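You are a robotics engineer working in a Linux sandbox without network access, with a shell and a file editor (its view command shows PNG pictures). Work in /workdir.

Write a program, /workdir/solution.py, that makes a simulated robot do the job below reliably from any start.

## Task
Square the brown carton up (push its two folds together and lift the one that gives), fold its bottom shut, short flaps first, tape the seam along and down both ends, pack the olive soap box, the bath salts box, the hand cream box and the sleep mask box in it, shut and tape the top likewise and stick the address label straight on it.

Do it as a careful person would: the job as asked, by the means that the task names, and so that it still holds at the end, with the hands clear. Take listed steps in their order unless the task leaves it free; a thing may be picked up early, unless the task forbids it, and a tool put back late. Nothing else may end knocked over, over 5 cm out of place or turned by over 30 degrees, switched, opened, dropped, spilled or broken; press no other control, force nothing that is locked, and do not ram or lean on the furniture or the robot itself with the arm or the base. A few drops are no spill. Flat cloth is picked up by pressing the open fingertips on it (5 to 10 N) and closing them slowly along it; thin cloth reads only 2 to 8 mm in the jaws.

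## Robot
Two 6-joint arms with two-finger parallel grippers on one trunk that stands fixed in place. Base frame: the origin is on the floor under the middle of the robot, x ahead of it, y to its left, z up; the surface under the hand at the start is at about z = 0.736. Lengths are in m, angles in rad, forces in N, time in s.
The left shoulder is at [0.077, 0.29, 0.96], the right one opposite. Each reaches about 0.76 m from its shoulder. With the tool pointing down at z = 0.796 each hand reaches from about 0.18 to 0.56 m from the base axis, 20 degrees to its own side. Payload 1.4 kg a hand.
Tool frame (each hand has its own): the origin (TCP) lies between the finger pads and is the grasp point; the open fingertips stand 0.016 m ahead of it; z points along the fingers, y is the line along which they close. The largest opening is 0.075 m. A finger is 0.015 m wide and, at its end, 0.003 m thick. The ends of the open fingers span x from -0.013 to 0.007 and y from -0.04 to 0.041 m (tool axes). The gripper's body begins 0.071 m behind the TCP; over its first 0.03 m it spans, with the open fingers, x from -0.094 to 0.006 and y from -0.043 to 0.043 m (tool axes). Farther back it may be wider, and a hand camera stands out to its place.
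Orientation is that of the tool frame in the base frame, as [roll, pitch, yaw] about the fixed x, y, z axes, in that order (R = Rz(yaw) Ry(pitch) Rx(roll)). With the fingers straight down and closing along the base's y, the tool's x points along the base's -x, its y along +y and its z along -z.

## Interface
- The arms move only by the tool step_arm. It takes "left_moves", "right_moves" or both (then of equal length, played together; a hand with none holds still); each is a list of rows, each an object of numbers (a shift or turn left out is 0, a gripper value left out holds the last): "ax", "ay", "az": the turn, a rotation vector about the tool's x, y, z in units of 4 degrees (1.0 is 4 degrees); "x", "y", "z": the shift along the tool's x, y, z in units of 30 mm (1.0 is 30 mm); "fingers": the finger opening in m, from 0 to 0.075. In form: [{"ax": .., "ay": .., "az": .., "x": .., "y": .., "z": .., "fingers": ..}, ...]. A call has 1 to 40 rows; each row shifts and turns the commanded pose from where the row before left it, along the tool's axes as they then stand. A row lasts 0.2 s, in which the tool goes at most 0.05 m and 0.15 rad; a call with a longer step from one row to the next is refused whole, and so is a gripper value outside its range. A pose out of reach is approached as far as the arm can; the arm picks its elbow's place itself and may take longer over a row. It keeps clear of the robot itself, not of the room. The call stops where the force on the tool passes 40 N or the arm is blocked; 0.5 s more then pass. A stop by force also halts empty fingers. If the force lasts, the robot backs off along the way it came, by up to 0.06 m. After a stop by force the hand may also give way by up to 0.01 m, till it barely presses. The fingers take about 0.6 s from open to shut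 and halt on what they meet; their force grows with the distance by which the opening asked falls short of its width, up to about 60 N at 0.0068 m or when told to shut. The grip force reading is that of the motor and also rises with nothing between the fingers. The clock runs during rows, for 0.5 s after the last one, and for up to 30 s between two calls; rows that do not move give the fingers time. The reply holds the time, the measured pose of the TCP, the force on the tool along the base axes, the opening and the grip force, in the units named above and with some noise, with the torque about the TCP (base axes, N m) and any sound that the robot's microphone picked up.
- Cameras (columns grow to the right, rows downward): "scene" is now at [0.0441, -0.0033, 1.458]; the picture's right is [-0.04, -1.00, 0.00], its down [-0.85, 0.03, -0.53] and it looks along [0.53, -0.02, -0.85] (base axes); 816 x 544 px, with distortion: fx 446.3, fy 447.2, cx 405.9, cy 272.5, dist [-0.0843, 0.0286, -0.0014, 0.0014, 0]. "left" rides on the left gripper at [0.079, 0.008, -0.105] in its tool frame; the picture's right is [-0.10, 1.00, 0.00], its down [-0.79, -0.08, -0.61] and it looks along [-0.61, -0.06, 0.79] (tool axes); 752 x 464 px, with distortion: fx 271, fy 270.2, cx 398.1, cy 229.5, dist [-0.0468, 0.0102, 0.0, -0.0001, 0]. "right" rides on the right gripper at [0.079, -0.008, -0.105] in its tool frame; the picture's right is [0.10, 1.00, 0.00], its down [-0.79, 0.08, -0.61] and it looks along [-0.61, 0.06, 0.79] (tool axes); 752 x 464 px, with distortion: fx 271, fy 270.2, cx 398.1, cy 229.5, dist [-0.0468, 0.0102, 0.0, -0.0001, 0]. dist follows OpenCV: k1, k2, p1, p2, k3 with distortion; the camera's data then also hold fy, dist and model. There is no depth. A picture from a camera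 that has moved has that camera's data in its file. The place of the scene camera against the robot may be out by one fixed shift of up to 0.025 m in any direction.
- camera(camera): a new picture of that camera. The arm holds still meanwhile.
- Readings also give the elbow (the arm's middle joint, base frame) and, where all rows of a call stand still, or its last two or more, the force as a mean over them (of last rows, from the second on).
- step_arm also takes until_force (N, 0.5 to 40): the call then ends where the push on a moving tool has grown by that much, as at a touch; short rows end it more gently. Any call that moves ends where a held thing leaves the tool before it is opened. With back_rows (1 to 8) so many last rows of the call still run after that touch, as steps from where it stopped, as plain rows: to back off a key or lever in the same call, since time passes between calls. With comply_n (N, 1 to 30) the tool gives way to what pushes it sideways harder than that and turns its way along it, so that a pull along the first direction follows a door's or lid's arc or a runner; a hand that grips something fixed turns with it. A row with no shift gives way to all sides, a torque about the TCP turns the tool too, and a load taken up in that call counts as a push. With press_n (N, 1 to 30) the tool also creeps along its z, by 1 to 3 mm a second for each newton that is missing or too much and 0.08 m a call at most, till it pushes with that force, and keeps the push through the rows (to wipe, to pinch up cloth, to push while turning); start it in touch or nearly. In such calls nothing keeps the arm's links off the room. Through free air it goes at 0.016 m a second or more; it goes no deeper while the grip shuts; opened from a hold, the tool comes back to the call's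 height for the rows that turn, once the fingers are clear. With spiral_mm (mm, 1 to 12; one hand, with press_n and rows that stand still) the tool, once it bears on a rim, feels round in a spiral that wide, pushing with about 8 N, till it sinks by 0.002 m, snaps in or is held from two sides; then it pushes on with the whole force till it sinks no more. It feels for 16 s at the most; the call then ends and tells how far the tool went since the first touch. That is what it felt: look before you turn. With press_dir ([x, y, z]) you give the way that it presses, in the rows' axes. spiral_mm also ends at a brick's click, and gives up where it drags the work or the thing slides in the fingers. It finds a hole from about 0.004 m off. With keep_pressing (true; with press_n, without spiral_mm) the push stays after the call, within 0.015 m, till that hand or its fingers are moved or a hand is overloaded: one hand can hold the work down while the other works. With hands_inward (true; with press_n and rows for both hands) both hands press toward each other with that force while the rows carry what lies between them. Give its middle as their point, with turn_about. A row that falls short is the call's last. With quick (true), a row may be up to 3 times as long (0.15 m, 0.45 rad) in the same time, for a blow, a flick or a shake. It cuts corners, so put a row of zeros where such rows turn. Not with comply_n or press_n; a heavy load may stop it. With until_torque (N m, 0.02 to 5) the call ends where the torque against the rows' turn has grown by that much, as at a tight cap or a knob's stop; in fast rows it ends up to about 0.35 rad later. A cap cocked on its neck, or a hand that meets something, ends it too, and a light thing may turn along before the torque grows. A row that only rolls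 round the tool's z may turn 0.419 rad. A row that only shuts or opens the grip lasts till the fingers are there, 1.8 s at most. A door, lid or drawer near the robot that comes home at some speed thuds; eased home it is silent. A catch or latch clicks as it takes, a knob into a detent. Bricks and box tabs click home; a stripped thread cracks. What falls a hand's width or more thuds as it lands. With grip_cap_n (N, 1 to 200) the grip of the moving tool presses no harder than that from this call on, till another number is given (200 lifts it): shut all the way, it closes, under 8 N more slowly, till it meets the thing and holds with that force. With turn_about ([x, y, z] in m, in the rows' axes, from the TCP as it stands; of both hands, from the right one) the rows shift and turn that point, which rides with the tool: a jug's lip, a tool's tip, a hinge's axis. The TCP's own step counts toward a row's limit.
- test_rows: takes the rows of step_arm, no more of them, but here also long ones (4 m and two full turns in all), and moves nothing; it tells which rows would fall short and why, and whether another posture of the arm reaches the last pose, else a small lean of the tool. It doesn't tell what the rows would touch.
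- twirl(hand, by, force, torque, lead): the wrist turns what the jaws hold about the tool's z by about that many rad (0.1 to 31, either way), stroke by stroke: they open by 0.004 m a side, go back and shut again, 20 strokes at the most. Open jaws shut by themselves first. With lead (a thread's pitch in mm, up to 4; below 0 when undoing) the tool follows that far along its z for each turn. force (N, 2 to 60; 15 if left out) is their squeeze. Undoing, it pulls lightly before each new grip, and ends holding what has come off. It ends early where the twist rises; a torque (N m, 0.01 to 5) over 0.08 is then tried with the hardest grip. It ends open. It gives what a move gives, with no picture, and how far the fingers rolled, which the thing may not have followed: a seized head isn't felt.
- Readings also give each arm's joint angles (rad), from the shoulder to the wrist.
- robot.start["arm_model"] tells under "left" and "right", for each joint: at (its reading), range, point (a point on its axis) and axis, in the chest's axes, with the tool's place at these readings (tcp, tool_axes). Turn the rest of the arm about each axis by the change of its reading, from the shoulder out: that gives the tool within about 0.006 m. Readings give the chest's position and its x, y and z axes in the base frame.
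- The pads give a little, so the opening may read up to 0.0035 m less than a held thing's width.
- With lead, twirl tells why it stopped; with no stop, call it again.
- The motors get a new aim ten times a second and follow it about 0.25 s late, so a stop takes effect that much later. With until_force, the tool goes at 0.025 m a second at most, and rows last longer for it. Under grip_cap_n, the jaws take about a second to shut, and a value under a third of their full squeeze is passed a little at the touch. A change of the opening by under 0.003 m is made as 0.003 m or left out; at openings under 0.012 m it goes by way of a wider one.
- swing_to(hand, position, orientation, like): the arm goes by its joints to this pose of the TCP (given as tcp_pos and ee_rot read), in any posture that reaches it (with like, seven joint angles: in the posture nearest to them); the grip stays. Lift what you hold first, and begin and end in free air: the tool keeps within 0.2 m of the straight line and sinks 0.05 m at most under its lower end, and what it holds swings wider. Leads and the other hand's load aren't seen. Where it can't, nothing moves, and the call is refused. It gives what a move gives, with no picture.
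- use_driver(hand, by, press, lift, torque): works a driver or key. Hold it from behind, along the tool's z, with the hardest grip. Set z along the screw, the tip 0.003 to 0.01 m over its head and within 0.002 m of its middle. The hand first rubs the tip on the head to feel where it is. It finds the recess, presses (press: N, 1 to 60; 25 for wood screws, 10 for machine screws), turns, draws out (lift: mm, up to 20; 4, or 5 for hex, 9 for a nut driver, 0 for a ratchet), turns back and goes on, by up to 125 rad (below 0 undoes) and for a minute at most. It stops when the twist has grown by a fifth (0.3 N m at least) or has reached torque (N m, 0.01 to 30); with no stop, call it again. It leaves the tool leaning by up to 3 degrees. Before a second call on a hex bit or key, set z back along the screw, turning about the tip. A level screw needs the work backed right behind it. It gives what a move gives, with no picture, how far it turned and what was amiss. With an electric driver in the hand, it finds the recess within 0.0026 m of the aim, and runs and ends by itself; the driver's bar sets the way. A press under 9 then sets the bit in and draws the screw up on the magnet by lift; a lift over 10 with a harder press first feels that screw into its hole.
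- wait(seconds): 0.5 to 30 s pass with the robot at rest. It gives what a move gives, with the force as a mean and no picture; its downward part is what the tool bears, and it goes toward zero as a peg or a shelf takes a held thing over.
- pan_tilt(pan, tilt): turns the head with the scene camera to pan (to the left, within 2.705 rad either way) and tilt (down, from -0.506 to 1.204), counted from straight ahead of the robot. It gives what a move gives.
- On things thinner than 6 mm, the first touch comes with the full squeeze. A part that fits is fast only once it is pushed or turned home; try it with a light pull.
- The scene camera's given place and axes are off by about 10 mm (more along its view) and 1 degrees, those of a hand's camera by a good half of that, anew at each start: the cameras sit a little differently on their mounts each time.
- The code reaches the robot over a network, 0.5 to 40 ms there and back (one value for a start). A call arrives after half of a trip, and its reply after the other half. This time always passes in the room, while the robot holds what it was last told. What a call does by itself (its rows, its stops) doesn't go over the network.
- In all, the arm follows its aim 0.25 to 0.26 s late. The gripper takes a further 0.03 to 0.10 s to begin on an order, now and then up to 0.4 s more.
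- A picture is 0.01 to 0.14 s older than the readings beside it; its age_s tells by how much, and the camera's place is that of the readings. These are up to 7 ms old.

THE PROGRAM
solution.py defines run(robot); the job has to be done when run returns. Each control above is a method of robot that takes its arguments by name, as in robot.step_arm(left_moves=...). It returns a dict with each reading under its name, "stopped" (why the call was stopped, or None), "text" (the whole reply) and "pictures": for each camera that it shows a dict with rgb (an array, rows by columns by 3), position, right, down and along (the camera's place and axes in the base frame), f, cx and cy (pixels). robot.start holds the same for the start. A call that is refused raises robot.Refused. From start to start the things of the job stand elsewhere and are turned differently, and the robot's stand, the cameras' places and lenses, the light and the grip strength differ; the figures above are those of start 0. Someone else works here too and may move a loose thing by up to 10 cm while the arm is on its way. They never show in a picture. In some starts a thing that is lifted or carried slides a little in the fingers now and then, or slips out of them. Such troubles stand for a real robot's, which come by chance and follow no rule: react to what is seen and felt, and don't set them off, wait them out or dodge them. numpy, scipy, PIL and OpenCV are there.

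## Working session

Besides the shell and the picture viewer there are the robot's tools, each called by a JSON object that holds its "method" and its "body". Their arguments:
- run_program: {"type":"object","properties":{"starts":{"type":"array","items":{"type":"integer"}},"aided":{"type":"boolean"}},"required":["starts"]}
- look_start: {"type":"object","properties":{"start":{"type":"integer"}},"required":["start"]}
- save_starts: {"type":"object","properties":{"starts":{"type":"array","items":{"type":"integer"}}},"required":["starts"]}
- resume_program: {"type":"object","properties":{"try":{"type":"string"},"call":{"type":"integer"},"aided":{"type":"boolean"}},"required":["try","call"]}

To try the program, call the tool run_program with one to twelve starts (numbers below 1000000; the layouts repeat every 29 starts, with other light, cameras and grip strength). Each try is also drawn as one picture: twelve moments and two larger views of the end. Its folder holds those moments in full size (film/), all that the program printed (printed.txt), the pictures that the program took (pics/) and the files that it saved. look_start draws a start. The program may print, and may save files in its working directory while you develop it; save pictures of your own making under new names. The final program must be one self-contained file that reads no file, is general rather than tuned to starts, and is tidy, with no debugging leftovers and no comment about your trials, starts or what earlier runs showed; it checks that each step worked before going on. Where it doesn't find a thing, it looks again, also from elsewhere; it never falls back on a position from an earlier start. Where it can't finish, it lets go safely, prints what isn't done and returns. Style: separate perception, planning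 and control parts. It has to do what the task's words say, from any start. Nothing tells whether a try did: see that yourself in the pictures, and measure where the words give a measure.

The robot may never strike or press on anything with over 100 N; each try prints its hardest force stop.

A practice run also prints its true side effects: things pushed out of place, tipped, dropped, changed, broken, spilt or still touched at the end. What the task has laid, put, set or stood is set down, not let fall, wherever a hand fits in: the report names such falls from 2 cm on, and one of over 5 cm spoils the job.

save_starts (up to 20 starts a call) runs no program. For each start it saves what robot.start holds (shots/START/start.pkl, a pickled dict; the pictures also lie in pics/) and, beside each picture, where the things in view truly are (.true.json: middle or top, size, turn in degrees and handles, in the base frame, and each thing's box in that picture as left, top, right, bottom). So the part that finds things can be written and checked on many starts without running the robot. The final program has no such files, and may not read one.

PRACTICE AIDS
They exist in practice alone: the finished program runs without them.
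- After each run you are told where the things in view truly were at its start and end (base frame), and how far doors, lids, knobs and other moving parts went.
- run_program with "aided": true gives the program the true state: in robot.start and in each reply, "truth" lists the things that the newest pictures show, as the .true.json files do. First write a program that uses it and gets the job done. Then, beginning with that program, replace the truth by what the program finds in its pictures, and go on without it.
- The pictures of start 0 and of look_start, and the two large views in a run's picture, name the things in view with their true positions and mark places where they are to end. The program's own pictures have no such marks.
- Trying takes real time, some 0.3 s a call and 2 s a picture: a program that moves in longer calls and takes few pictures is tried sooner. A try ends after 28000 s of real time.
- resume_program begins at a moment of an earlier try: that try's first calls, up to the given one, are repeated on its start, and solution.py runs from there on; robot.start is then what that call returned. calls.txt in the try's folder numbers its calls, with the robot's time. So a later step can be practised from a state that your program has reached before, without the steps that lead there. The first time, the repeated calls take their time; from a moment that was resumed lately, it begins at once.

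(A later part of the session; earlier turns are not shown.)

```bash
cd /workdir && wc -l src/* && cat src/60_moves.py
```

```text
   325 src/00_base.py
   141 src/05_things.py
   245 src/10_control.py
   167 src/20_pictures.py
   139 src/30_calib.py
   177 src/35_outlines.py
   177 src/40_carton.py
    81 src/45_senses.py
   126 src/50_plan.py
   194 src/55_rehearse.py
   698 src/60_moves.py
    97 src/70_perform.py
   347 src/80_job.py
  2914 total


# ======================================================================================
# Planning: the manoeuvres
# ======================================================================================
# In this part the angles of hands, flaps and the gun are in degrees, and forces in N.

FLAT_BALLS = filling(FLAT_HALF + 0.002, 0.025)
CARTON_BALLS, HANGING_BALLS = filling((0.122, 0.092, 0.0), 0.03), filling((0.15, 0.085, LONG_HINGE + FLAP), 0.03)
FEET = CORNERS[::2] * (0.1, 0.07, 0.0)


def slanting(frame, along, across=0.0, roll=0.0):
    """The tool rotation that points down, leaning toward a frame's x and y; unrolled, it closes along that y."""
    return frame[1] @ rot_x(rad(across)) @ tool(0, along, roll)


def touching(frame, point, R, force=(0.0, 0.0, 0.0), at=TIP):
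    """The tool pose that brings the fingertips to a point of a frame, and pushes with a force in its axes."""
    return pushing(holding(place(frame, point), R, at), frame[1] @ force)


def spot(do, height, *yaws):
    """A level pose between the arms, for the carton."""
    return vec(do.choose(0.3, 0.42, 0.62), do.choose(-0.32, -0.16, 0.0), height), rot_z(rad(do.choose(*yaws)))


def load_of(grip, balls, weight, centre=(0.0, 0.0, 0.0), point=None):
    """The load of a hand whose pose is `grip` in the frame of the thing that it holds."""
    return Load(np.column_stack([local(grip, balls[:, :3]), balls[:, 3]]), weight, local(grip, centre), TIP if point is None else local(grip, point))


def slide(do, box, way, points, look):
    """Slide a box through some poses under closed fingertips, which press on these points of its top, given as shares of its size."""
    pose, points = box[0], {hand: vec(*point, 1.0) * box[1] for hand, point in points.items()}
    R = {hand: tool(do.choose(-110, -15 - 45 * SIDE[hand], 80), do.choose(0, 20, 55), do.choose(-90, 0, 90)) for hand in points}

    def tips(pose, lift, force, before=None):
        do.among([(pose, box[1])])
        drag = {hand: 0.4 * level(place(pose, points[hand]) - place(before, points[hand]) + 1e-6) if before else 0 * UP for hand in points}
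        return {hand: pushing(touching(pose, points[hand] + lift * UP, R[hand]), force * (drag[hand] - UP)) for hand in points}

    do.mind(*(0.05 * (R[hand][2, 0] + 0.4 * abs(R[hand][2, 1]) + 0.25) for hand in points))   # the tips' camera side is slippery
    do.travel(0.0, **tips(pose, 0.025, 0))
    look()
    for force in (0, 4):
        do.move(0.012, **tips(pose, 0, force))
    for before, pose in zip([pose] + way, way):
        do.move(0.012, **tips(before, 0, 4, blend(before, pose, -0.1)))
        do.move(0.012, **tips(pose, 0, 4, before))
    for lift in (0, 0.03):
        do.move(0.012, **tips(pose, lift, 0))


def slide_carton(do, carton, box, way):
    points = {hand: (-SIDE[hand] * do.choose(0.2, 0.65, 0.85), do.choose(-0.7, 0.0, 0.7)) for hand in HANDS}
    slide(do, box, way, points, partial(do.see, "carton", carton))


# ---- Squaring the carton up

def shift_flat(do, carton, following):
    """Slide the flat carton to where a manoeuvre can follow."""
    flat = flat_of(carton)
    goal = spot(do, flat[0][2], -120, -90, -60)
    bulge = vec(do.choose(-0.1, 0.0, 0.1), do.choose(-0.1, 0.0, 0.1), 0.0)
    way = [shifted(blend(flat, goal, t)[:2], 4 * t * (1 - t) * bulge) for t in np.linspace(0, 1, 6)[1:]]
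    for pose in way:
        do.fit_in(pose, FLAT_BALLS, FEET * 0.6)
    slide_carton(do, carton, (flat, FLAT_HALF * (1, 1, 1.6)), way)
    do.ahead(following, carton.moved(flat, goal))
    return carton.moved(flat, goal)


def open_up(do, carton, depths):
    """Push the flat carton's folds together and lift the right one until the walls stand; gives it as it then lies.

    It gives only if the fingertips meet its folds just under their seams, by `depths`. So the hands lean, and each rests its
    idle finger on something: the right one on the carton, which tips its left fold up, and the left one on the table."""
    flat, across = flat_of(carton), {"left": do.choose(-8, 0, 28), "right": do.choose(-8, 0, 18)}
    heights = {"left": 0.0091 - depths["left"] - 0.008 * rad(abs(across["left"])), "right": 0.0048 + depths["right"]}     # tip over tip
    leans = {"left": [do.choose(28, 32, 36)] * 2, "right": [19, do.choose(19, 21, 30)]}
    opening = {hand: heights[hand] / np.sin(rad(leans[hand][0])) / np.cos(rad(across[hand])) for hand in HANDS}
    offset, raised = dict.fromkeys(HANDS, np.zeros(3)), 0.0106 - depths["left"]

    def tip(hand, x, z=raised, force=(0, 0, 0), angle=0.0):
        R = slanting(flat, SIDE[hand] * np.interp(angle, (0, 7), leans[hand]), across[hand], -90)
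        return shifted(touching(flat, (x, 0.0, z), R, force, TIP - opening[hand] / 2 * Y), offset[hand])

    def lift(angle, radius, force):
        x, _, z = vec((LONG - SHORT) / 2, 0.0, BOARD) + rot_y(-rad(angle)) @ (radius, 0.0, -0.008 * angle / 88)
        push = -force * unit((x + FLAT_HALF[0], 0.0, z - raised))
        do.among(lying(flat, rad(angle)).panels()[LEFT::4] if angle > 70 else [])
        do.move(0.008, left=tip("left", -0.192, force=(-push[0], 0, -2.5 - force / 15)), right=tip("right", x, z, push, angle))
        return x, z

    def slack():
        lags = do.see("lags", dict.fromkeys(HANDS, np.zeros(3)))
        return (lags["right"] - lags["left"]) @ flat[1][:, 0]

    do.among([(above(flat, BOARD), vec(*FLAT_HALF[:2], BOARD))])
    do.fit_in(flat, np.zeros((1, 4)), [(-0.23, -0.02, 0.0), (0.19, -0.02, 0.0)])
    do.travel(opening["left"], left=tip("left", -0.2, 0.05))
    do.travel(opening["right"] + 0.012, right=tip("right", 0.19, 0.04))
    flat = flat_of(do.see("carton", carton))
    do.move(0.015, settle=HANDS, left=tip("left", -0.2, 0.03), right=tip("right", 0.19, 0.02))
    do.move(0.006, left=tip("left", -0.2, force=(0, 0, -3)), right=tip("right", 0.19, BOARD, (0, 0, -3.5)))
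    do.grip(right=opening["right"])
    offset = do.see("lags", offset)
    offset = {**offset, "right": offset["right"] + flat[1][:, 0] * ((offset["left"] - offset["right"]) @ flat[1][:, 0])}
    flat = shifted(flat, -0.008 * flat[1][:, 0])
    do.move(0.004, left=tip("left", -0.192, force=(0, 0, -3)), right=tip("right", 0.189, BOARD, (-2, 0, -3)))
    do.move(0.004, left=tip("left", -0.192, force=(10, 0, -4)), right=tip("right", 0.19, BOARD, (-10, 0, -4.5)))
    lift(3, SHORT, 10)
    lift(7, SHORT, 10)
    before = slack()
    for stage in ((9, SHORT, 22), (15, SHORT, 22), (28, SHORT, 10)):
        lift(*stage)
    if slack() > before + 0.005:
        lift(2, SHORT, 10)
        do.move(0.008, left=[tip("left", -0.192), tip("left", -0.21, 0.045)], right=[tip("right", 0.19, BOARD), tip("right", 0.2, 0.04)])
        return lying(flat, carton.angle)
    for stage in ((40, 0.159, 4), (60, 0.158, 3), (75, 0.15, 2), (90, 0.148, 1.5)):
        x, z = lift(*stage)
    do.among([])
    do.move(0.012, right=[tip("right", x + 0.02, z + 0.02, angle=90), tip("right", x + 0.125, z + 0.02, angle=90)])
    do.move(0.02, left=[tip("left", -0.205, 0.02, angle=90), tip("left", -0.215, 0.1, angle=90)])
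    carton = lying(flat, rad(26))
    do.ahead(lift_and_shear, carton, {hand: flap_grip(do, hand) for hand in HANDS})
    return carton


def flap_grip(do, hand):
    """A hand's pose in the frame of the short flap that it holds by the free edge."""
    along = do.choose(-0.045, -0.03, 0.03) if hand == "left" else do.choose(-0.035, 0.0, 0.03)
    return vec(along, 0.0, FLAP - 0.022), tool(0, do.choose(-30, 0, 30), 180 * (hand == "left"))


def lift_and_shear(do, carton, grips):
    """Lift the lying carton by its short flaps, and shear it past square so that it will stay nearly square."""
    own = grips["left"][0], rot_x(rad(do.choose(64, 73, 78)) - carton.angle) @ grips["left"][1]
    outward = carton.pose[1][:, 2]
    do.among(carton.panels())
    do.travel(0.05, left=shifted(compose(carton.flap(LEFT), own), 0.025 * outward + 0.005 * UP))
    carton = do.see("carton", carton)
    first = compose(carton.flap(LEFT), own)
    do.among(carton.panels(but=[LEFT]))
    do.move(0.015, settle=["left"], left=first)
    do.grip(left=0.028)
    do.among([])
    do.move(0.01, {"left": 0.0}, left=shifted(first, 0.04 * UP - 0.005 * outward))
    do.take("left", BOARD, Load(weight=0.5))

    middle = vec(do.choose(0.4, 0.46, 0.52), do.choose(-0.12, 0.0, 0.08), carton.wall(NEAR)[0][2] + do.choose(0.24, 0.27, 0.34))
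    aloft = middle, rot_z(rad(do.choose(-20, 0, 20))) @ rot_y(-rad(do.choose(40, 55, 65))) @ rot_z(-SQUARE)
    held = Carton(aloft, rad(do.choose(38, 50, 65))).flap(LEFT)
    hanging = Carton(aloft, rad(62)).folded([LEFT], -17)
    lifted = compose(above(first, 0.22), invert(grips["left"]))
    for t in (0.6, 1.0):
        hanging = hanging.moved(hanging.flap(LEFT), blend(lifted, held, t))
        do.fit_in(hanging.pose, HANGING_BALLS)
    do.move(0.02, settle=["left"], left=[above(first, 0.22), compose(held, grips["left"])])
    hanging = do.see("hanging", hanging)

    second = compose(hanging.flap(RIGHT), grips["right"])
    do.among(hanging.panels())
    do.travel(0.06, right=backed(second, 0.055))
    do.move(0.015, settle=["right"], right=second)
    do.take("right", BOARD)
    do.among([])
    for angle, hold in ((70, 0), (100, 0), (134, 10), (82, 0)):
        carton = Carton(aloft, rad(angle))
        do.move(0.015, hold=hold, **{hand: compose(carton.flap(END_WALL[hand]), grips[hand]) for hand in HANDS})
    return carton


def stand_up(do, carton):
    """Square the lying carton up in the air, and stand it on its lower flaps."""
    grips, height = {hand: flap_grip(do, hand) for hand in HANDS}, carton.wall(NEAR)[0][2] - BOARD / 2
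    aloft = lift_and_shear(do, carton, grips)
    carton = Carton(spot(do, height + LONG_HINGE + FLAP, -105, -82, -60), rad(69))
    do.fit_in(carton.pose, CARTON_BALLS, FEET)
    do.fit_in(blend(aloft.pose, above(carton.pose, 0.07), 0.6), HANGING_BALLS)
    carried, down = (compose(carton.flap(RIGHT, UPPER, rad(angle)), grips["right"]) for angle in (-12, -4))
    do.bear("right", Load(weight=0.5, source=down))
    do.release("left", 0.04)
    do.move(0.02, left=backed(compose(aloft.flap(LEFT), grips["left"]), 0.06))
    do.among(aloft.panels())
    do.rest("left")
    do.among([])
    do.move(0.02, settle=["right"], right=[above(carried, 0.07), above(carried, 0.025)])
    do.move(0.008, right=[carried, pushing(down, -1.5 * UP)])
    do.release("right", 0.03)
    do.move(0.02, right=backed(down, 0.06))
    do.ahead(tuck, carton, DEEPEST)
    return carton


# ---- Folding

DEEPEST = 135       # a flap that is bent in so far stays nearly level


def on_flap(carton, hand, angle, along, R, force):
    """The pose in which a hand pushes its short flap shut with its fingertips. The crease gets softer as it bends."""
    force *= np.interp(angle, (60, 110), (1, 0.8))
    return touching(carton.flap(END_WALL[hand], UPPER, rad(angle)), (along, -BOARD / 2, 0.055), R, force * Y)


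def bearing(pose, other):
    """A hand's pose in which it holds the carton against the push of the other one."""
    return pushing(pose, -push_of(other) * (1, 1, 0))


def tuck(do, carton, deepest):
    """Hold the right flap and bend the left one in between the long ones, which also keeps the carton square."""
    grip = vec(do.choose(-0.03, 0.0, 0.02), 0.0, FLAP - 0.022), tool(0, do.choose(-30, 0, 35))
    leans, across = (do.choose(30, 38, 50), 24), (do.choose(0, 25, 40), do.choose(0, 20, 40))
    along, deepest = do.choose(0.0, 0.015, 0.035), min(deepest, 120)

    def tip(angle, force):
        R = slanting(carton.pose, *(np.interp(angle, (70, 120), ends) for ends in (leans, across)), -90)
        return on_flap(carton, "left", angle, along, R, force)

    do.among(carton.panels())
    do.travel(0.04, right=backed(compose(carton.flap(RIGHT), grip), 0.055))
    do.travel(0.0, left=tip(deg(carton.flaps[UPPER, LEFT]) - 30, 0))
    carton = do.see("carton", carton)
    do.among(carton.panels(but=ENDS))
    do.move(0.015, right=compose(carton.flap(RIGHT), grip))
    do.take("right", BOARD)
    first = deg(carton.flaps[UPPER, LEFT])
    do.move(0.01, left=tip(first, 0))
    for angles, force in (([first + 5], 1), ([first + 22], 4.8), (np.linspace(first + 40, deepest, 5), 4.8)):
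        held, tips = compose(carton.flap(RIGHT), grip), [tip(angle, force) for angle in angles]
        do.move(0.008, hold=len(tips), left=tips, right=[bearing(held, pose) for pose in tips])
        carton = Carton(carton.pose, SQUARE, carton.flaps)
        do.among(carton.panels(but=ENDS))
    do.move(0.015, left=[tip(angle, 0) for angle in (95, 70, 40)], right=held)
    do.release("right", 0.03)
    do.move(0.02, right=backed(held, 0.055))
    do.ahead(fold_flaps, carton.folded([LEFT], 70), DEEPEST)
    return carton.folded([LEFT], 70)


def long_flap_grip(carton, hand, tilt, angle, force=0.0):
    """The pose in which a hand holds its long flap by the corner at its own end of the carton."""
    grip = vec(-0.1, 0.0, 0.07), tool(0, 90 - tilt, 90 - 90 * SIDE[hand])
    return pushing(compose(carton.flap(SIDE_WALL[hand], UPPER, rad(angle)), grip), -force * UP)


def fold_flaps(do, carton, deepest):
    """Fold the right flap and then the long ones. The left hand ends holding the near flap, which stands half open."""
    tilt = {"left": do.choose(10, 25, 45), "right": do.choose(25, 45, 65)}
    first = deg(carton.flaps[UPPER])

    def grip(hand, angle=None, force=0.0):
        return long_flap_grip(carton, hand, tilt[hand], deg(carton.flaps[UPPER, SIDE_WALL[hand]]) if angle is None else angle, force)

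    def approach(hand, twist):
        R = grip(hand, deg(carton.flaps[UPPER, SIDE_WALL[hand]]) + twist)[1]
        do.among(carton.panels())
        do.travel(0.04, **{hand: (backed(grip(hand), 0.05)[0], R)})
        return R

    def seize(hand, R):
        do.among(carton.panels(but=ENDS + (SIDE_WALL[hand],)))
        do.move(0.015, **{hand: (grip(hand)[0], R)})
        do.take(hand, BOARD)

    def bend(hand):
        do.move(0.02, **{hand: [grip(hand, angle, 2) for angle in np.linspace(first[SIDE_WALL[hand]] + 10, 45, 3)]})

    R = approach("left", do.choose(-5, 0, 5))
    carton = do.see("carton", carton)
    seize("left", R)
    if first[RIGHT] < 60:
        leans, across, along = (do.choose(43, 50, 60), do.choose(28, 35, 55)), do.choose(-15, 0, 30), do.choose(-0.03, -0.02, 0.02)

        def tip(angle, force):
            return on_flap(carton, "right", angle, along, slanting(carton.pose, -np.interp(angle, (20, 70), leans), across, 180), force)

        do.among(carton.panels(but=[NEAR]))
        do.travel(0.0, right=tip(first[RIGHT] - 22, 0))
        do.among(carton.panels(but=ENDS + (NEAR,)))
< truncated lines 301-377 >
...l, t), grip), lift) for t in (0.0, 0.5, 1.0)])
    lay_gun(do, goal, grip)
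    return goal


def taping_grip(do):
    """The right hand's pose on the gun for taping; the wrist reaches it only if the gun lies well turned to the left."""
    return vec(-0.06, HANDLE[0][0][1], -0.003), tool(180, do.choose(-15, 0, 8))


def tape(do, carton, gun):
    grip = taping_grip(do)
    gun = take_gun(do, gun, grip, carton.panels())
    do.move(0.025, right=above(compose(gun, grip), 0.08))
    carton, grip = run_tape(do, carton, grip)
    do.travel(right=above(compose(gun, grip), 0.05))
    lay_gun(do, gun, grip, carton.panels())
    return carton


def run_tape(do, carton, grip):
    """Press the long flaps shut and tape up the right end, along the seam and down the left end, where the blade cuts."""
    wall, top = END + 0.0125, TOP + 0.0125

    def roller(x, z, elevation, force=(0.0, 0.0, 0.0)):
        pose = holding((x, 0.0, z), rot_y(rad(elevation)) @ rot_x(SQUARE), ROLLER)
        return pushing(compose(compose(carton.pose, pose), grip), carton.pose[1] @ force)

    def roll(*where, **left):
        do.move(0.008, steer=["right"], right=roller(*where), **left)

    rising, falling = do.choose(100, 108, 114), do.choose(34, 40, 43)
    do.among(carton.panels())
    do.bear("right", gun_load(grip))
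    do.travel(right=roller(wall + 0.035, 0.01, rising))
    grip = do.see("gun_grip", grip)
    do.bear("right", gun_load(grip))

    press = partial(touching, carton.pose, R=slanting(carton.pose, do.choose(35, 45, 60)))
    do.travel(OPEN, left=press((-0.075, 0.0, TOP + 0.08)))
    do.see("carton", carton)
    do.among(carton.panels(but=ENDS + SIDES))
    shut = carton.shut(UPPER)
    do.move(0.012, left=press((-0.075, 0.0, TOP + (0.0 if shut else 0.04)), force=(0, 0, 0 if shut else -5)))
    do.move(0.012, {"left": 0.035}, left=press((-0.075, 0.0, TOP), force=(0, 0, -12)))
    carton = do.see("carton", carton.folded(ENDS + SIDES, 90))
    do.among(carton.panels())

    do.move(0.015, settle=["right"], right=roller(wall + 0.012, -0.003, rising))
    roll(wall, -0.003, rising, -5 * X, left=press((-0.075, 0.0, TOP), force=(3, 0, -12)))
    roll(wall, 0.022, rising, -5 * X)
    roll(wall, 0.042, rising, -4 * X)
    roll(wall, top + 0.004, 104, left=press((-0.075, 0.0, TOP), force=(0, 0, -12)))
    roll(0.097, top + 0.004, 100)
    roll(0.097, top, 98, -7 * UP)
    roll(0.06, top, 90, -7 * UP)

    do.move(0.025, left=press((-0.115, 0.0, TOP + 0.05)))
    R = carton.pose[1] @ tool(do.choose(-90, -35, 20), do.choose(20, 50, 62), do.choose(-100, -25, 50))
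    steady = partial(touching, carton.pose, (do.choose(-0.09, -0.06, 0.05), do.choose(0.05, 0.06, 0.066), TOP), R)
    do.travel(0.0, left=above(backed(steady(), 0.03), 0.01))
    for x in (0.02, -0.03, -0.07):
        roll(x, top, 80 + 200 * x, -7 * UP)
    do.move(0.012, left=[steady(), steady((0, 0, -12))])
    roll(-0.102, top, 62, -6 * UP)
    roll(-0.104, top + 0.002, 62)
    roll(-wall - 0.006, top + 0.002, 55)
    roll(-wall - 0.006, 0.04, falling)
    for z, elevation in ((0.04, falling), (0.018, falling), (-0.003, falling), (-0.003, 52), (-0.003, 58)):
        roll(-wall, z, elevation, 4.5 * X, left=steady((-3, 0, -12)))
    roll(-wall - 0.03, -0.003, 56, left=steady((0, 0, -10)))
    do.move(0.02, left=[steady(), above(backed(steady(), 0.03), 0.01)])
    do.rest("left")
    return carton, grip


# ---- Turning the carton over, and moving it

def roll_over(do, carton, height, lifts):
    """Pinch the carton's end walls between the closed fingertips, and roll it a quarter turn away from the robot at these heights."""
    R = {hand: rot_x(rad(do.choose(35, 65, 95))) @ tool(0, SIDE[hand] * do.choose(35, 50, 66), do.choose(-105, -90, -75)) for hand in HANDS}

    def tips(pose, gap, force, down=0.0):
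        return {hand: touching(pose, -SIDE[hand] * (END + gap) * X, pose[1] @ R[hand], SIDE[hand] * force * X - down * pose[1][2]) for hand in HANDS}

    start = place(carton.pose, -0.012 * UP), rot_z(heading(carton.pose[1][:, 0]))
    goal = spot(do, height, -115, -88, -60)
    way = [compose(blend((vec(*start[0][:2], height), start[1]), goal, t), (lift * UP, rot_x(-rad(angle))))
           for t, angle, lift in zip((0.4, 1, 1, 1), (10, 45, 80, 88), lifts)]
    do.among(carton.panels())
    do.travel(0.0, **tips(start, 0.025, 0))
    do.see("carton", carton)
    do.move(0.01, **tips(start, 0, 0))
    do.move(0.01, **tips(start, 0, 11))
    do.among([])
    for pose in way[:-1]:
        do.move(0.015, **tips(pose, 0, 11, -0.5))
    for gap, force, down in ((0, 11, 1.5), (0, 0, 0), (0.025, 0, 0)):
        do.move(0.01, **tips(way[-1], gap, force, down))
    carton = carton.moved(start, compose(goal, (lifts[-1] * UP, rot_x(-SQUARE))))
    do.fit_in(above(goal, 0.03), CARTON_BALLS, FEET)
    do.fit_in((place(carton.pose, -0.045 * UP), goal[1]), CARTON_BALLS, [(0.0, 0.05, 0.0)])
    return carton


def lay_down(do, carton, height):
    carton = roll_over(do, carton, height, (0.15, 0.155, 0.11, 0.084))
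    do.ahead(roll_over, carton, height, (0.11, 0.118, 0.09, 0.0645))
    return carton


def set_upright(do, carton, height, following):
    carton = roll_over(do, carton, height, (0.11, 0.118, 0.09, 0.0645)).inverted()
    do.ahead(following, carton)
    return carton


def shift_shut(do, carton, following):
    """Slide the carton, whose upper end is shut, to where a manoeuvre can follow."""
    goal = spot(do, carton.pose[0][2], -115, -80, -35)
    way = [blend(carton.pose, goal, t)[:2] for t in (1 / 3, 2 / 3, 1)]
    for pose in way:
        do.fit_in(pose, CARTON_BALLS, FEET)
    slide_carton(do, carton, (carton.pose, vec(END, SHORT / 2 + BOARD, TOP)), way)
    do.ahead(following, carton.at(goal))
    return carton.at(goal)


def shift_open(do, carton, following, wall):
    """Take the open carton by the flap of a wall, and draw it to where a manoeuvre can follow."""
    hand = "left" if wall in (LEFT, NEAR) else "right"
    own = vec(do.choose(-0.42, -0.1, 0.3) * (LONG, SHORT)[wall % 2], 0.0, FLAP - 0.018), tool(0, do.choose(-35, 15, 75), 180 * (wall >= FAR))

    def grip(carton):
        return compose(carton.flap(wall), own)

    do.among(carton.panels())
    do.travel(0.04, **{hand: backed(grip(carton), 0.06)})
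    carton = do.see("carton", carton)
    do.among(carton.panels(but=[wall]))
    do.move(0.015, **{hand: grip(carton)})
    do.take(hand, BOARD)
    return draw(do, carton, hand, grip, following, -115, -80, -30)


def shifts(carton, following):
    """The manoeuvres that move the carton, as it now is, to where another can follow."""
    if not carton.stands():
        ways = [shift_flat] if carton.angle < rad(17) else []
    elif carton.shut(UPPER):
        ways = [shift_shut]
    else:
        ways = [partial(shift_open, wall=wall) for wall in range(4) if carton.flaps[UPPER, wall] < rad(62 if wall in SIDES else 30)]
    return [partial(way, carton=carton, following=following) for way in ways]


# ---- Packing

QUARTERS = ((-1, 1), (1, 1), (-1, -1), (1, -1))
GENTLE = 14


def box_grip(do, half, *leans):
    """A hand's pose on one of the goods, which it holds across its width."""
    return holding((do.choose(-1, 0, 1) * (half[0] - 0.016), 0.0, max(half[2] - 0.024, 0.006 - half[2])), tool(0, do.choose(*leans)))


def pick_box(do, hand, name, box, grip, around):
    """Take one of the goods. The fingers may come at it askew and nudge its neighbours, and draw it out sideways."""
    (pose, half), opening = box, min(2 * box[1][1] + 0.024, OPEN)
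    askew = compose((do.choose(-0.5, 0.0, 0.5) * (opening / 2 - half[1]) * Y, rot_x(rad(do.choose(-12, 0, 12)))), grip)
    aside = vec(do.choose(-0.05, 0.0, 0.05), do.choose(-0.05, 0.0, 0.05), 0.0)

    def at(shift, height):
        return compose(pose, shifted(askew, shift + height * UP))

    do.among([box] + around)
    do.travel(opening, **{hand: at(aside * X, 0.06)})
    pose = do.see("box", pose, name, half, hand)
    do.among([(pose, half)] + around)
    do.mind(2 * box_gaps(stacked(around), place(at(0, 0), TIP + np.outer((-1, 1), opening / 2 * Y))).min() - 0.006)
    do.move(0.02, settle=[hand], **{hand: at(0.8 * aside * X, 0.04)})
    do.move(0.012, **{hand: at(0, 0)})
    do.take(hand, 2 * half[1], load_of(grip, filling(half, 0.012), 1.0), GENTLE)
    do.among(around)
    do.move(0.02, **{hand: [at(0.8 * aside, 0.018), at(aside, 0.05)]})


def put_box(do, hand, box, grip, entry, around, look=lambda: None):
    """Bring a box down from a height to its place, and let go of it. It may come down on an edge, and rock flat."""
    tilt = rad(do.choose(-26, 0, 26))
    pose = compose(box[0], compose(((0.003 + abs(tilt) * box[1][1]) * UP, rot_x(tilt)), grip))
    over = (pose[0] + (do.choose(-0.04, 0.0, 0.04), do.choose(-0.04, 0.0, 0.04), entry),
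            turn(rad([do.choose(-25, 0, 25), do.choose(-25, 0, 25), 0.0])) @ pose[1])
    way = [(pose[0] + (over[0] - pose[0]) * (t * t, t * t, t), blend(pose, over, t * t)[1]) for t in (1.0, 0.75, 0.5, 0.3, 0.15)]
    do.among(around)
    do.travel(**{hand: over})
    look()
    try:
        do.move(0.015, settle=[hand], **{hand: way[1:3]})
        do.move(0.01, **{hand: way[3:] + [pose]})
        do.release(hand, 0.009)
    finally:
        do.withdraw(hand, way[::-1])


def put_in(do, hand, half, grip, carton, packed, loose=()):
    """Set a box down in the next quarter of the carton; it and those packed before are given in the carton's frame.

    The far row goes close to its wall, and gives way up to that when the fingers bring the near row."""
    quarter = QUARTERS[len(packed)]
    x = half[0] + do.choose(0.003, 0.008, 0.015)
    y = SHORT / 2 - half[1] - do.choose(0.007, 0.009, 0.012) if quarter[1] > 0 else do.choose(-0.04, -0.025, -0.005)
    box = (vec(quarter[0] * x, y, half[2] - SHORT_HINGE + BOARD / 2), rot_z(np.pi * (quarter[0] > 0))), half
    walls = [(compose(pose, (-0.034 * Y, np.eye(3))), size + (0.0, 0.03, 0.0)) for pose, size in carton.panels()[:8]]
    do.mind(1.0, *(box_gaps(stacked([other]), corners((box[0], half + 0.002 * Y))).min() for other in packed))

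    def look():
        do.see("carton", carton)
        do.among(walls + within_frame(carton.pose, [(shifted(pose, 0.008 * Y * (pose[0][1] > 0)), size) for pose, size in packed]))

    put_box(do, hand, within_frame(carton.pose, [box])[0], grip, 0.19, carton.panels() + list(loose), look)
    return box


def try_packing(do, carton, halves, hand, packed=()):
    """A rehearsal of packing boxes of these half sizes. The right hand needs room beside the carton, where it is handed them."""
    do.mind(-0.1 * (carton.pose[0][1] + 0.16) if hand == "right" else 1.0)
    for half in halves:
        do.take(hand, 2 * half[1])
        packed = [*packed, put_in(do, hand, half, box_grip(do, half, -30, -10, 20), carton, packed)]


def pack(do, carton, hand, name, box, packed, loose):
    grip = box_grip(do, box[1], -30, -10, 20)
    pick_box(do, hand, name, box, grip, carton.panels() + loose)
    return put_in(do, hand, box[1], grip, carton, packed, loose)


def move_box(do, hand, name, box, goal, around):
    grip = box_grip(do, box[1], -40, 0, 45)
    pick_box(do, hand, name, box, grip, around)
    put_box(do, hand, (goal, box[1]), grip, 0.06, around)
    return goal


def draw_box(do, hand, name, box):
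    """Slide one of the goods out of a tight spot, to where it can be taken."""
    shift = vec(do.choose(-0.2, -0.06, 0.1), do.choose(-0.12, 0.0, 0.12), 0.0)
    way = [shifted(box[0], t * shift) for t in (0.3, 0.65, 1.0)]
    for pose in way:
        do.fit_in(pose, filling(box[1] - 0.008, 0.008), CORNERS[::2] * box[1])
    slide(do, box, way, {hand: (0.0, 0.0)}, partial(do.see, "box", box[0], name, box[1], hand))
    do.ahead(lambda do: pick_box(do, hand, name, (way[-1], box[1]), box_grip(do, box[1], -40, 0, 45), TRUNK))
    return way[-1]


# ---- Labelling

LABEL_SPOT = vec(0.0, -0.037, TOP), np.eye(3)
LABEL_LOAD = Load(np.array([(0.0, 0.0, 0.075, 0.05)]))


def pinch(label, hold, x, z, pitch):
    """The left hand's pose at the label's free end; `hold` is its turn and its offset across the label."""
    return compose(label, holding((x, hold[1], z), tool(hold[0], pitch, 90)))


def take_label(do, carton, label):
    """Peel the label off its feeder by its free end; gives the hold on it."""
    hold, pitch = (do.choose(-25, 0, 25), do.choose(-0.015, 0.0, 0.015)), do.choose(52, 65, 75)
    do.mind(0.25 * (box_gaps(stacked([carton.bounds()]), place(label, [(-0.13, -0.03, 0.0)])).min() - 0.05))
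    do.among(carton.panels() + within_frame(label, [FEEDER]))
    do.travel(0.036, left=pinch(label, hold, -0.075, 0.002, pitch))
    at = partial(pinch, do.see("label", label), hold, pitch=pitch)
    do.move(0.012, settle=["left"], left=[at(-0.07, -0.003), at(-0.039, -0.003)])
    do.take("left", 0.0)
    do.move(0.008, left=[at(-0.044, 0.017), at(-0.059, 0.057)])
    do.move(0.015, left=at(-0.099, 0.137))
    do.bear("left", LABEL_LOAD)
    do.ahead(lay_label, carton, hold)
    return hold


def dabbing(do):
    """The right hand's rotation for dabbing, in the label's axes."""
    return tool(do.choose(-22, 0, 22), -do.choose(5, 25, 45), 180)


def dabs(label, R, *places):
    """The right hand's poses as it dabs the label down at some places along it."""
    return [touching(label, (x, 0.0, z), label[1] @ R, -force * UP) for x in places for z, force in ((0.014, 0), (0, 0), (0, 7), (0.014, 0))]


def lay_label(do, carton, hold):
    """Lay the label on the near half of the top and dab its far end down."""
    pitch, R = do.choose(52, 60, 66), dabbing(do)

    def goal():
        return compose(carton.pose, LABEL_SPOT)

    def at(*points):
        return [pinch(goal(), hold, x, z, pitch) for x, z in points]

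    do.among(carton.panels())
    do.bear("left", LABEL_LOAD)
    do.travel(0.045, right=above(dabs(goal(), R, 0.12)[0], 0.035))
    do.travel(left=at((-0.013, 0.11))[0])
    carton = do.see("carton", carton)
    do.bear("left", Load())
    do.move(0.01, left=at((-0.013, 0.062), (-0.029, 0.04), (-0.038, 0.012)))
    do.move(0.015, right=dabs(goal(), R, 0.04, 0.015)[:-1])
    do.release("left", 0.014)
    do.move(0.01, left=at((-0.075, 0.018), (-0.13, 0.06)))
    do.move(0.015, right=above(dabs(goal(), R, 0.015)[0], 0.03))


def smooth_label(do, carton, label):
    way = dabs(label, dabbing(do), 0.045, 0.022, 0.0, -0.022, -0.045)
    do.among(carton.panels())
    do.travel(0.045, right=above(way[0], 0.02))
    do.see("carton", carton)
    do.move(0.015, right=way + [above(way[-1], 0.02)])


# ---- Getting clear after a trouble

def back_off(do, hand, pose, work):
    """Lift a hand from where it is."""
    back = backed(pose, do.choose(0.0, 0.04, 0.06))
    do.among(work)
    do.move(0.015, **{hand: [back, above(back, do.choose(0.0, 0.05, 0.06))]})


def put_back(do, hand, source):
    do.travel(**{hand: above(source, 0.06)})
    do.move(0.012, **{hand: above(source, 0.002)})
```

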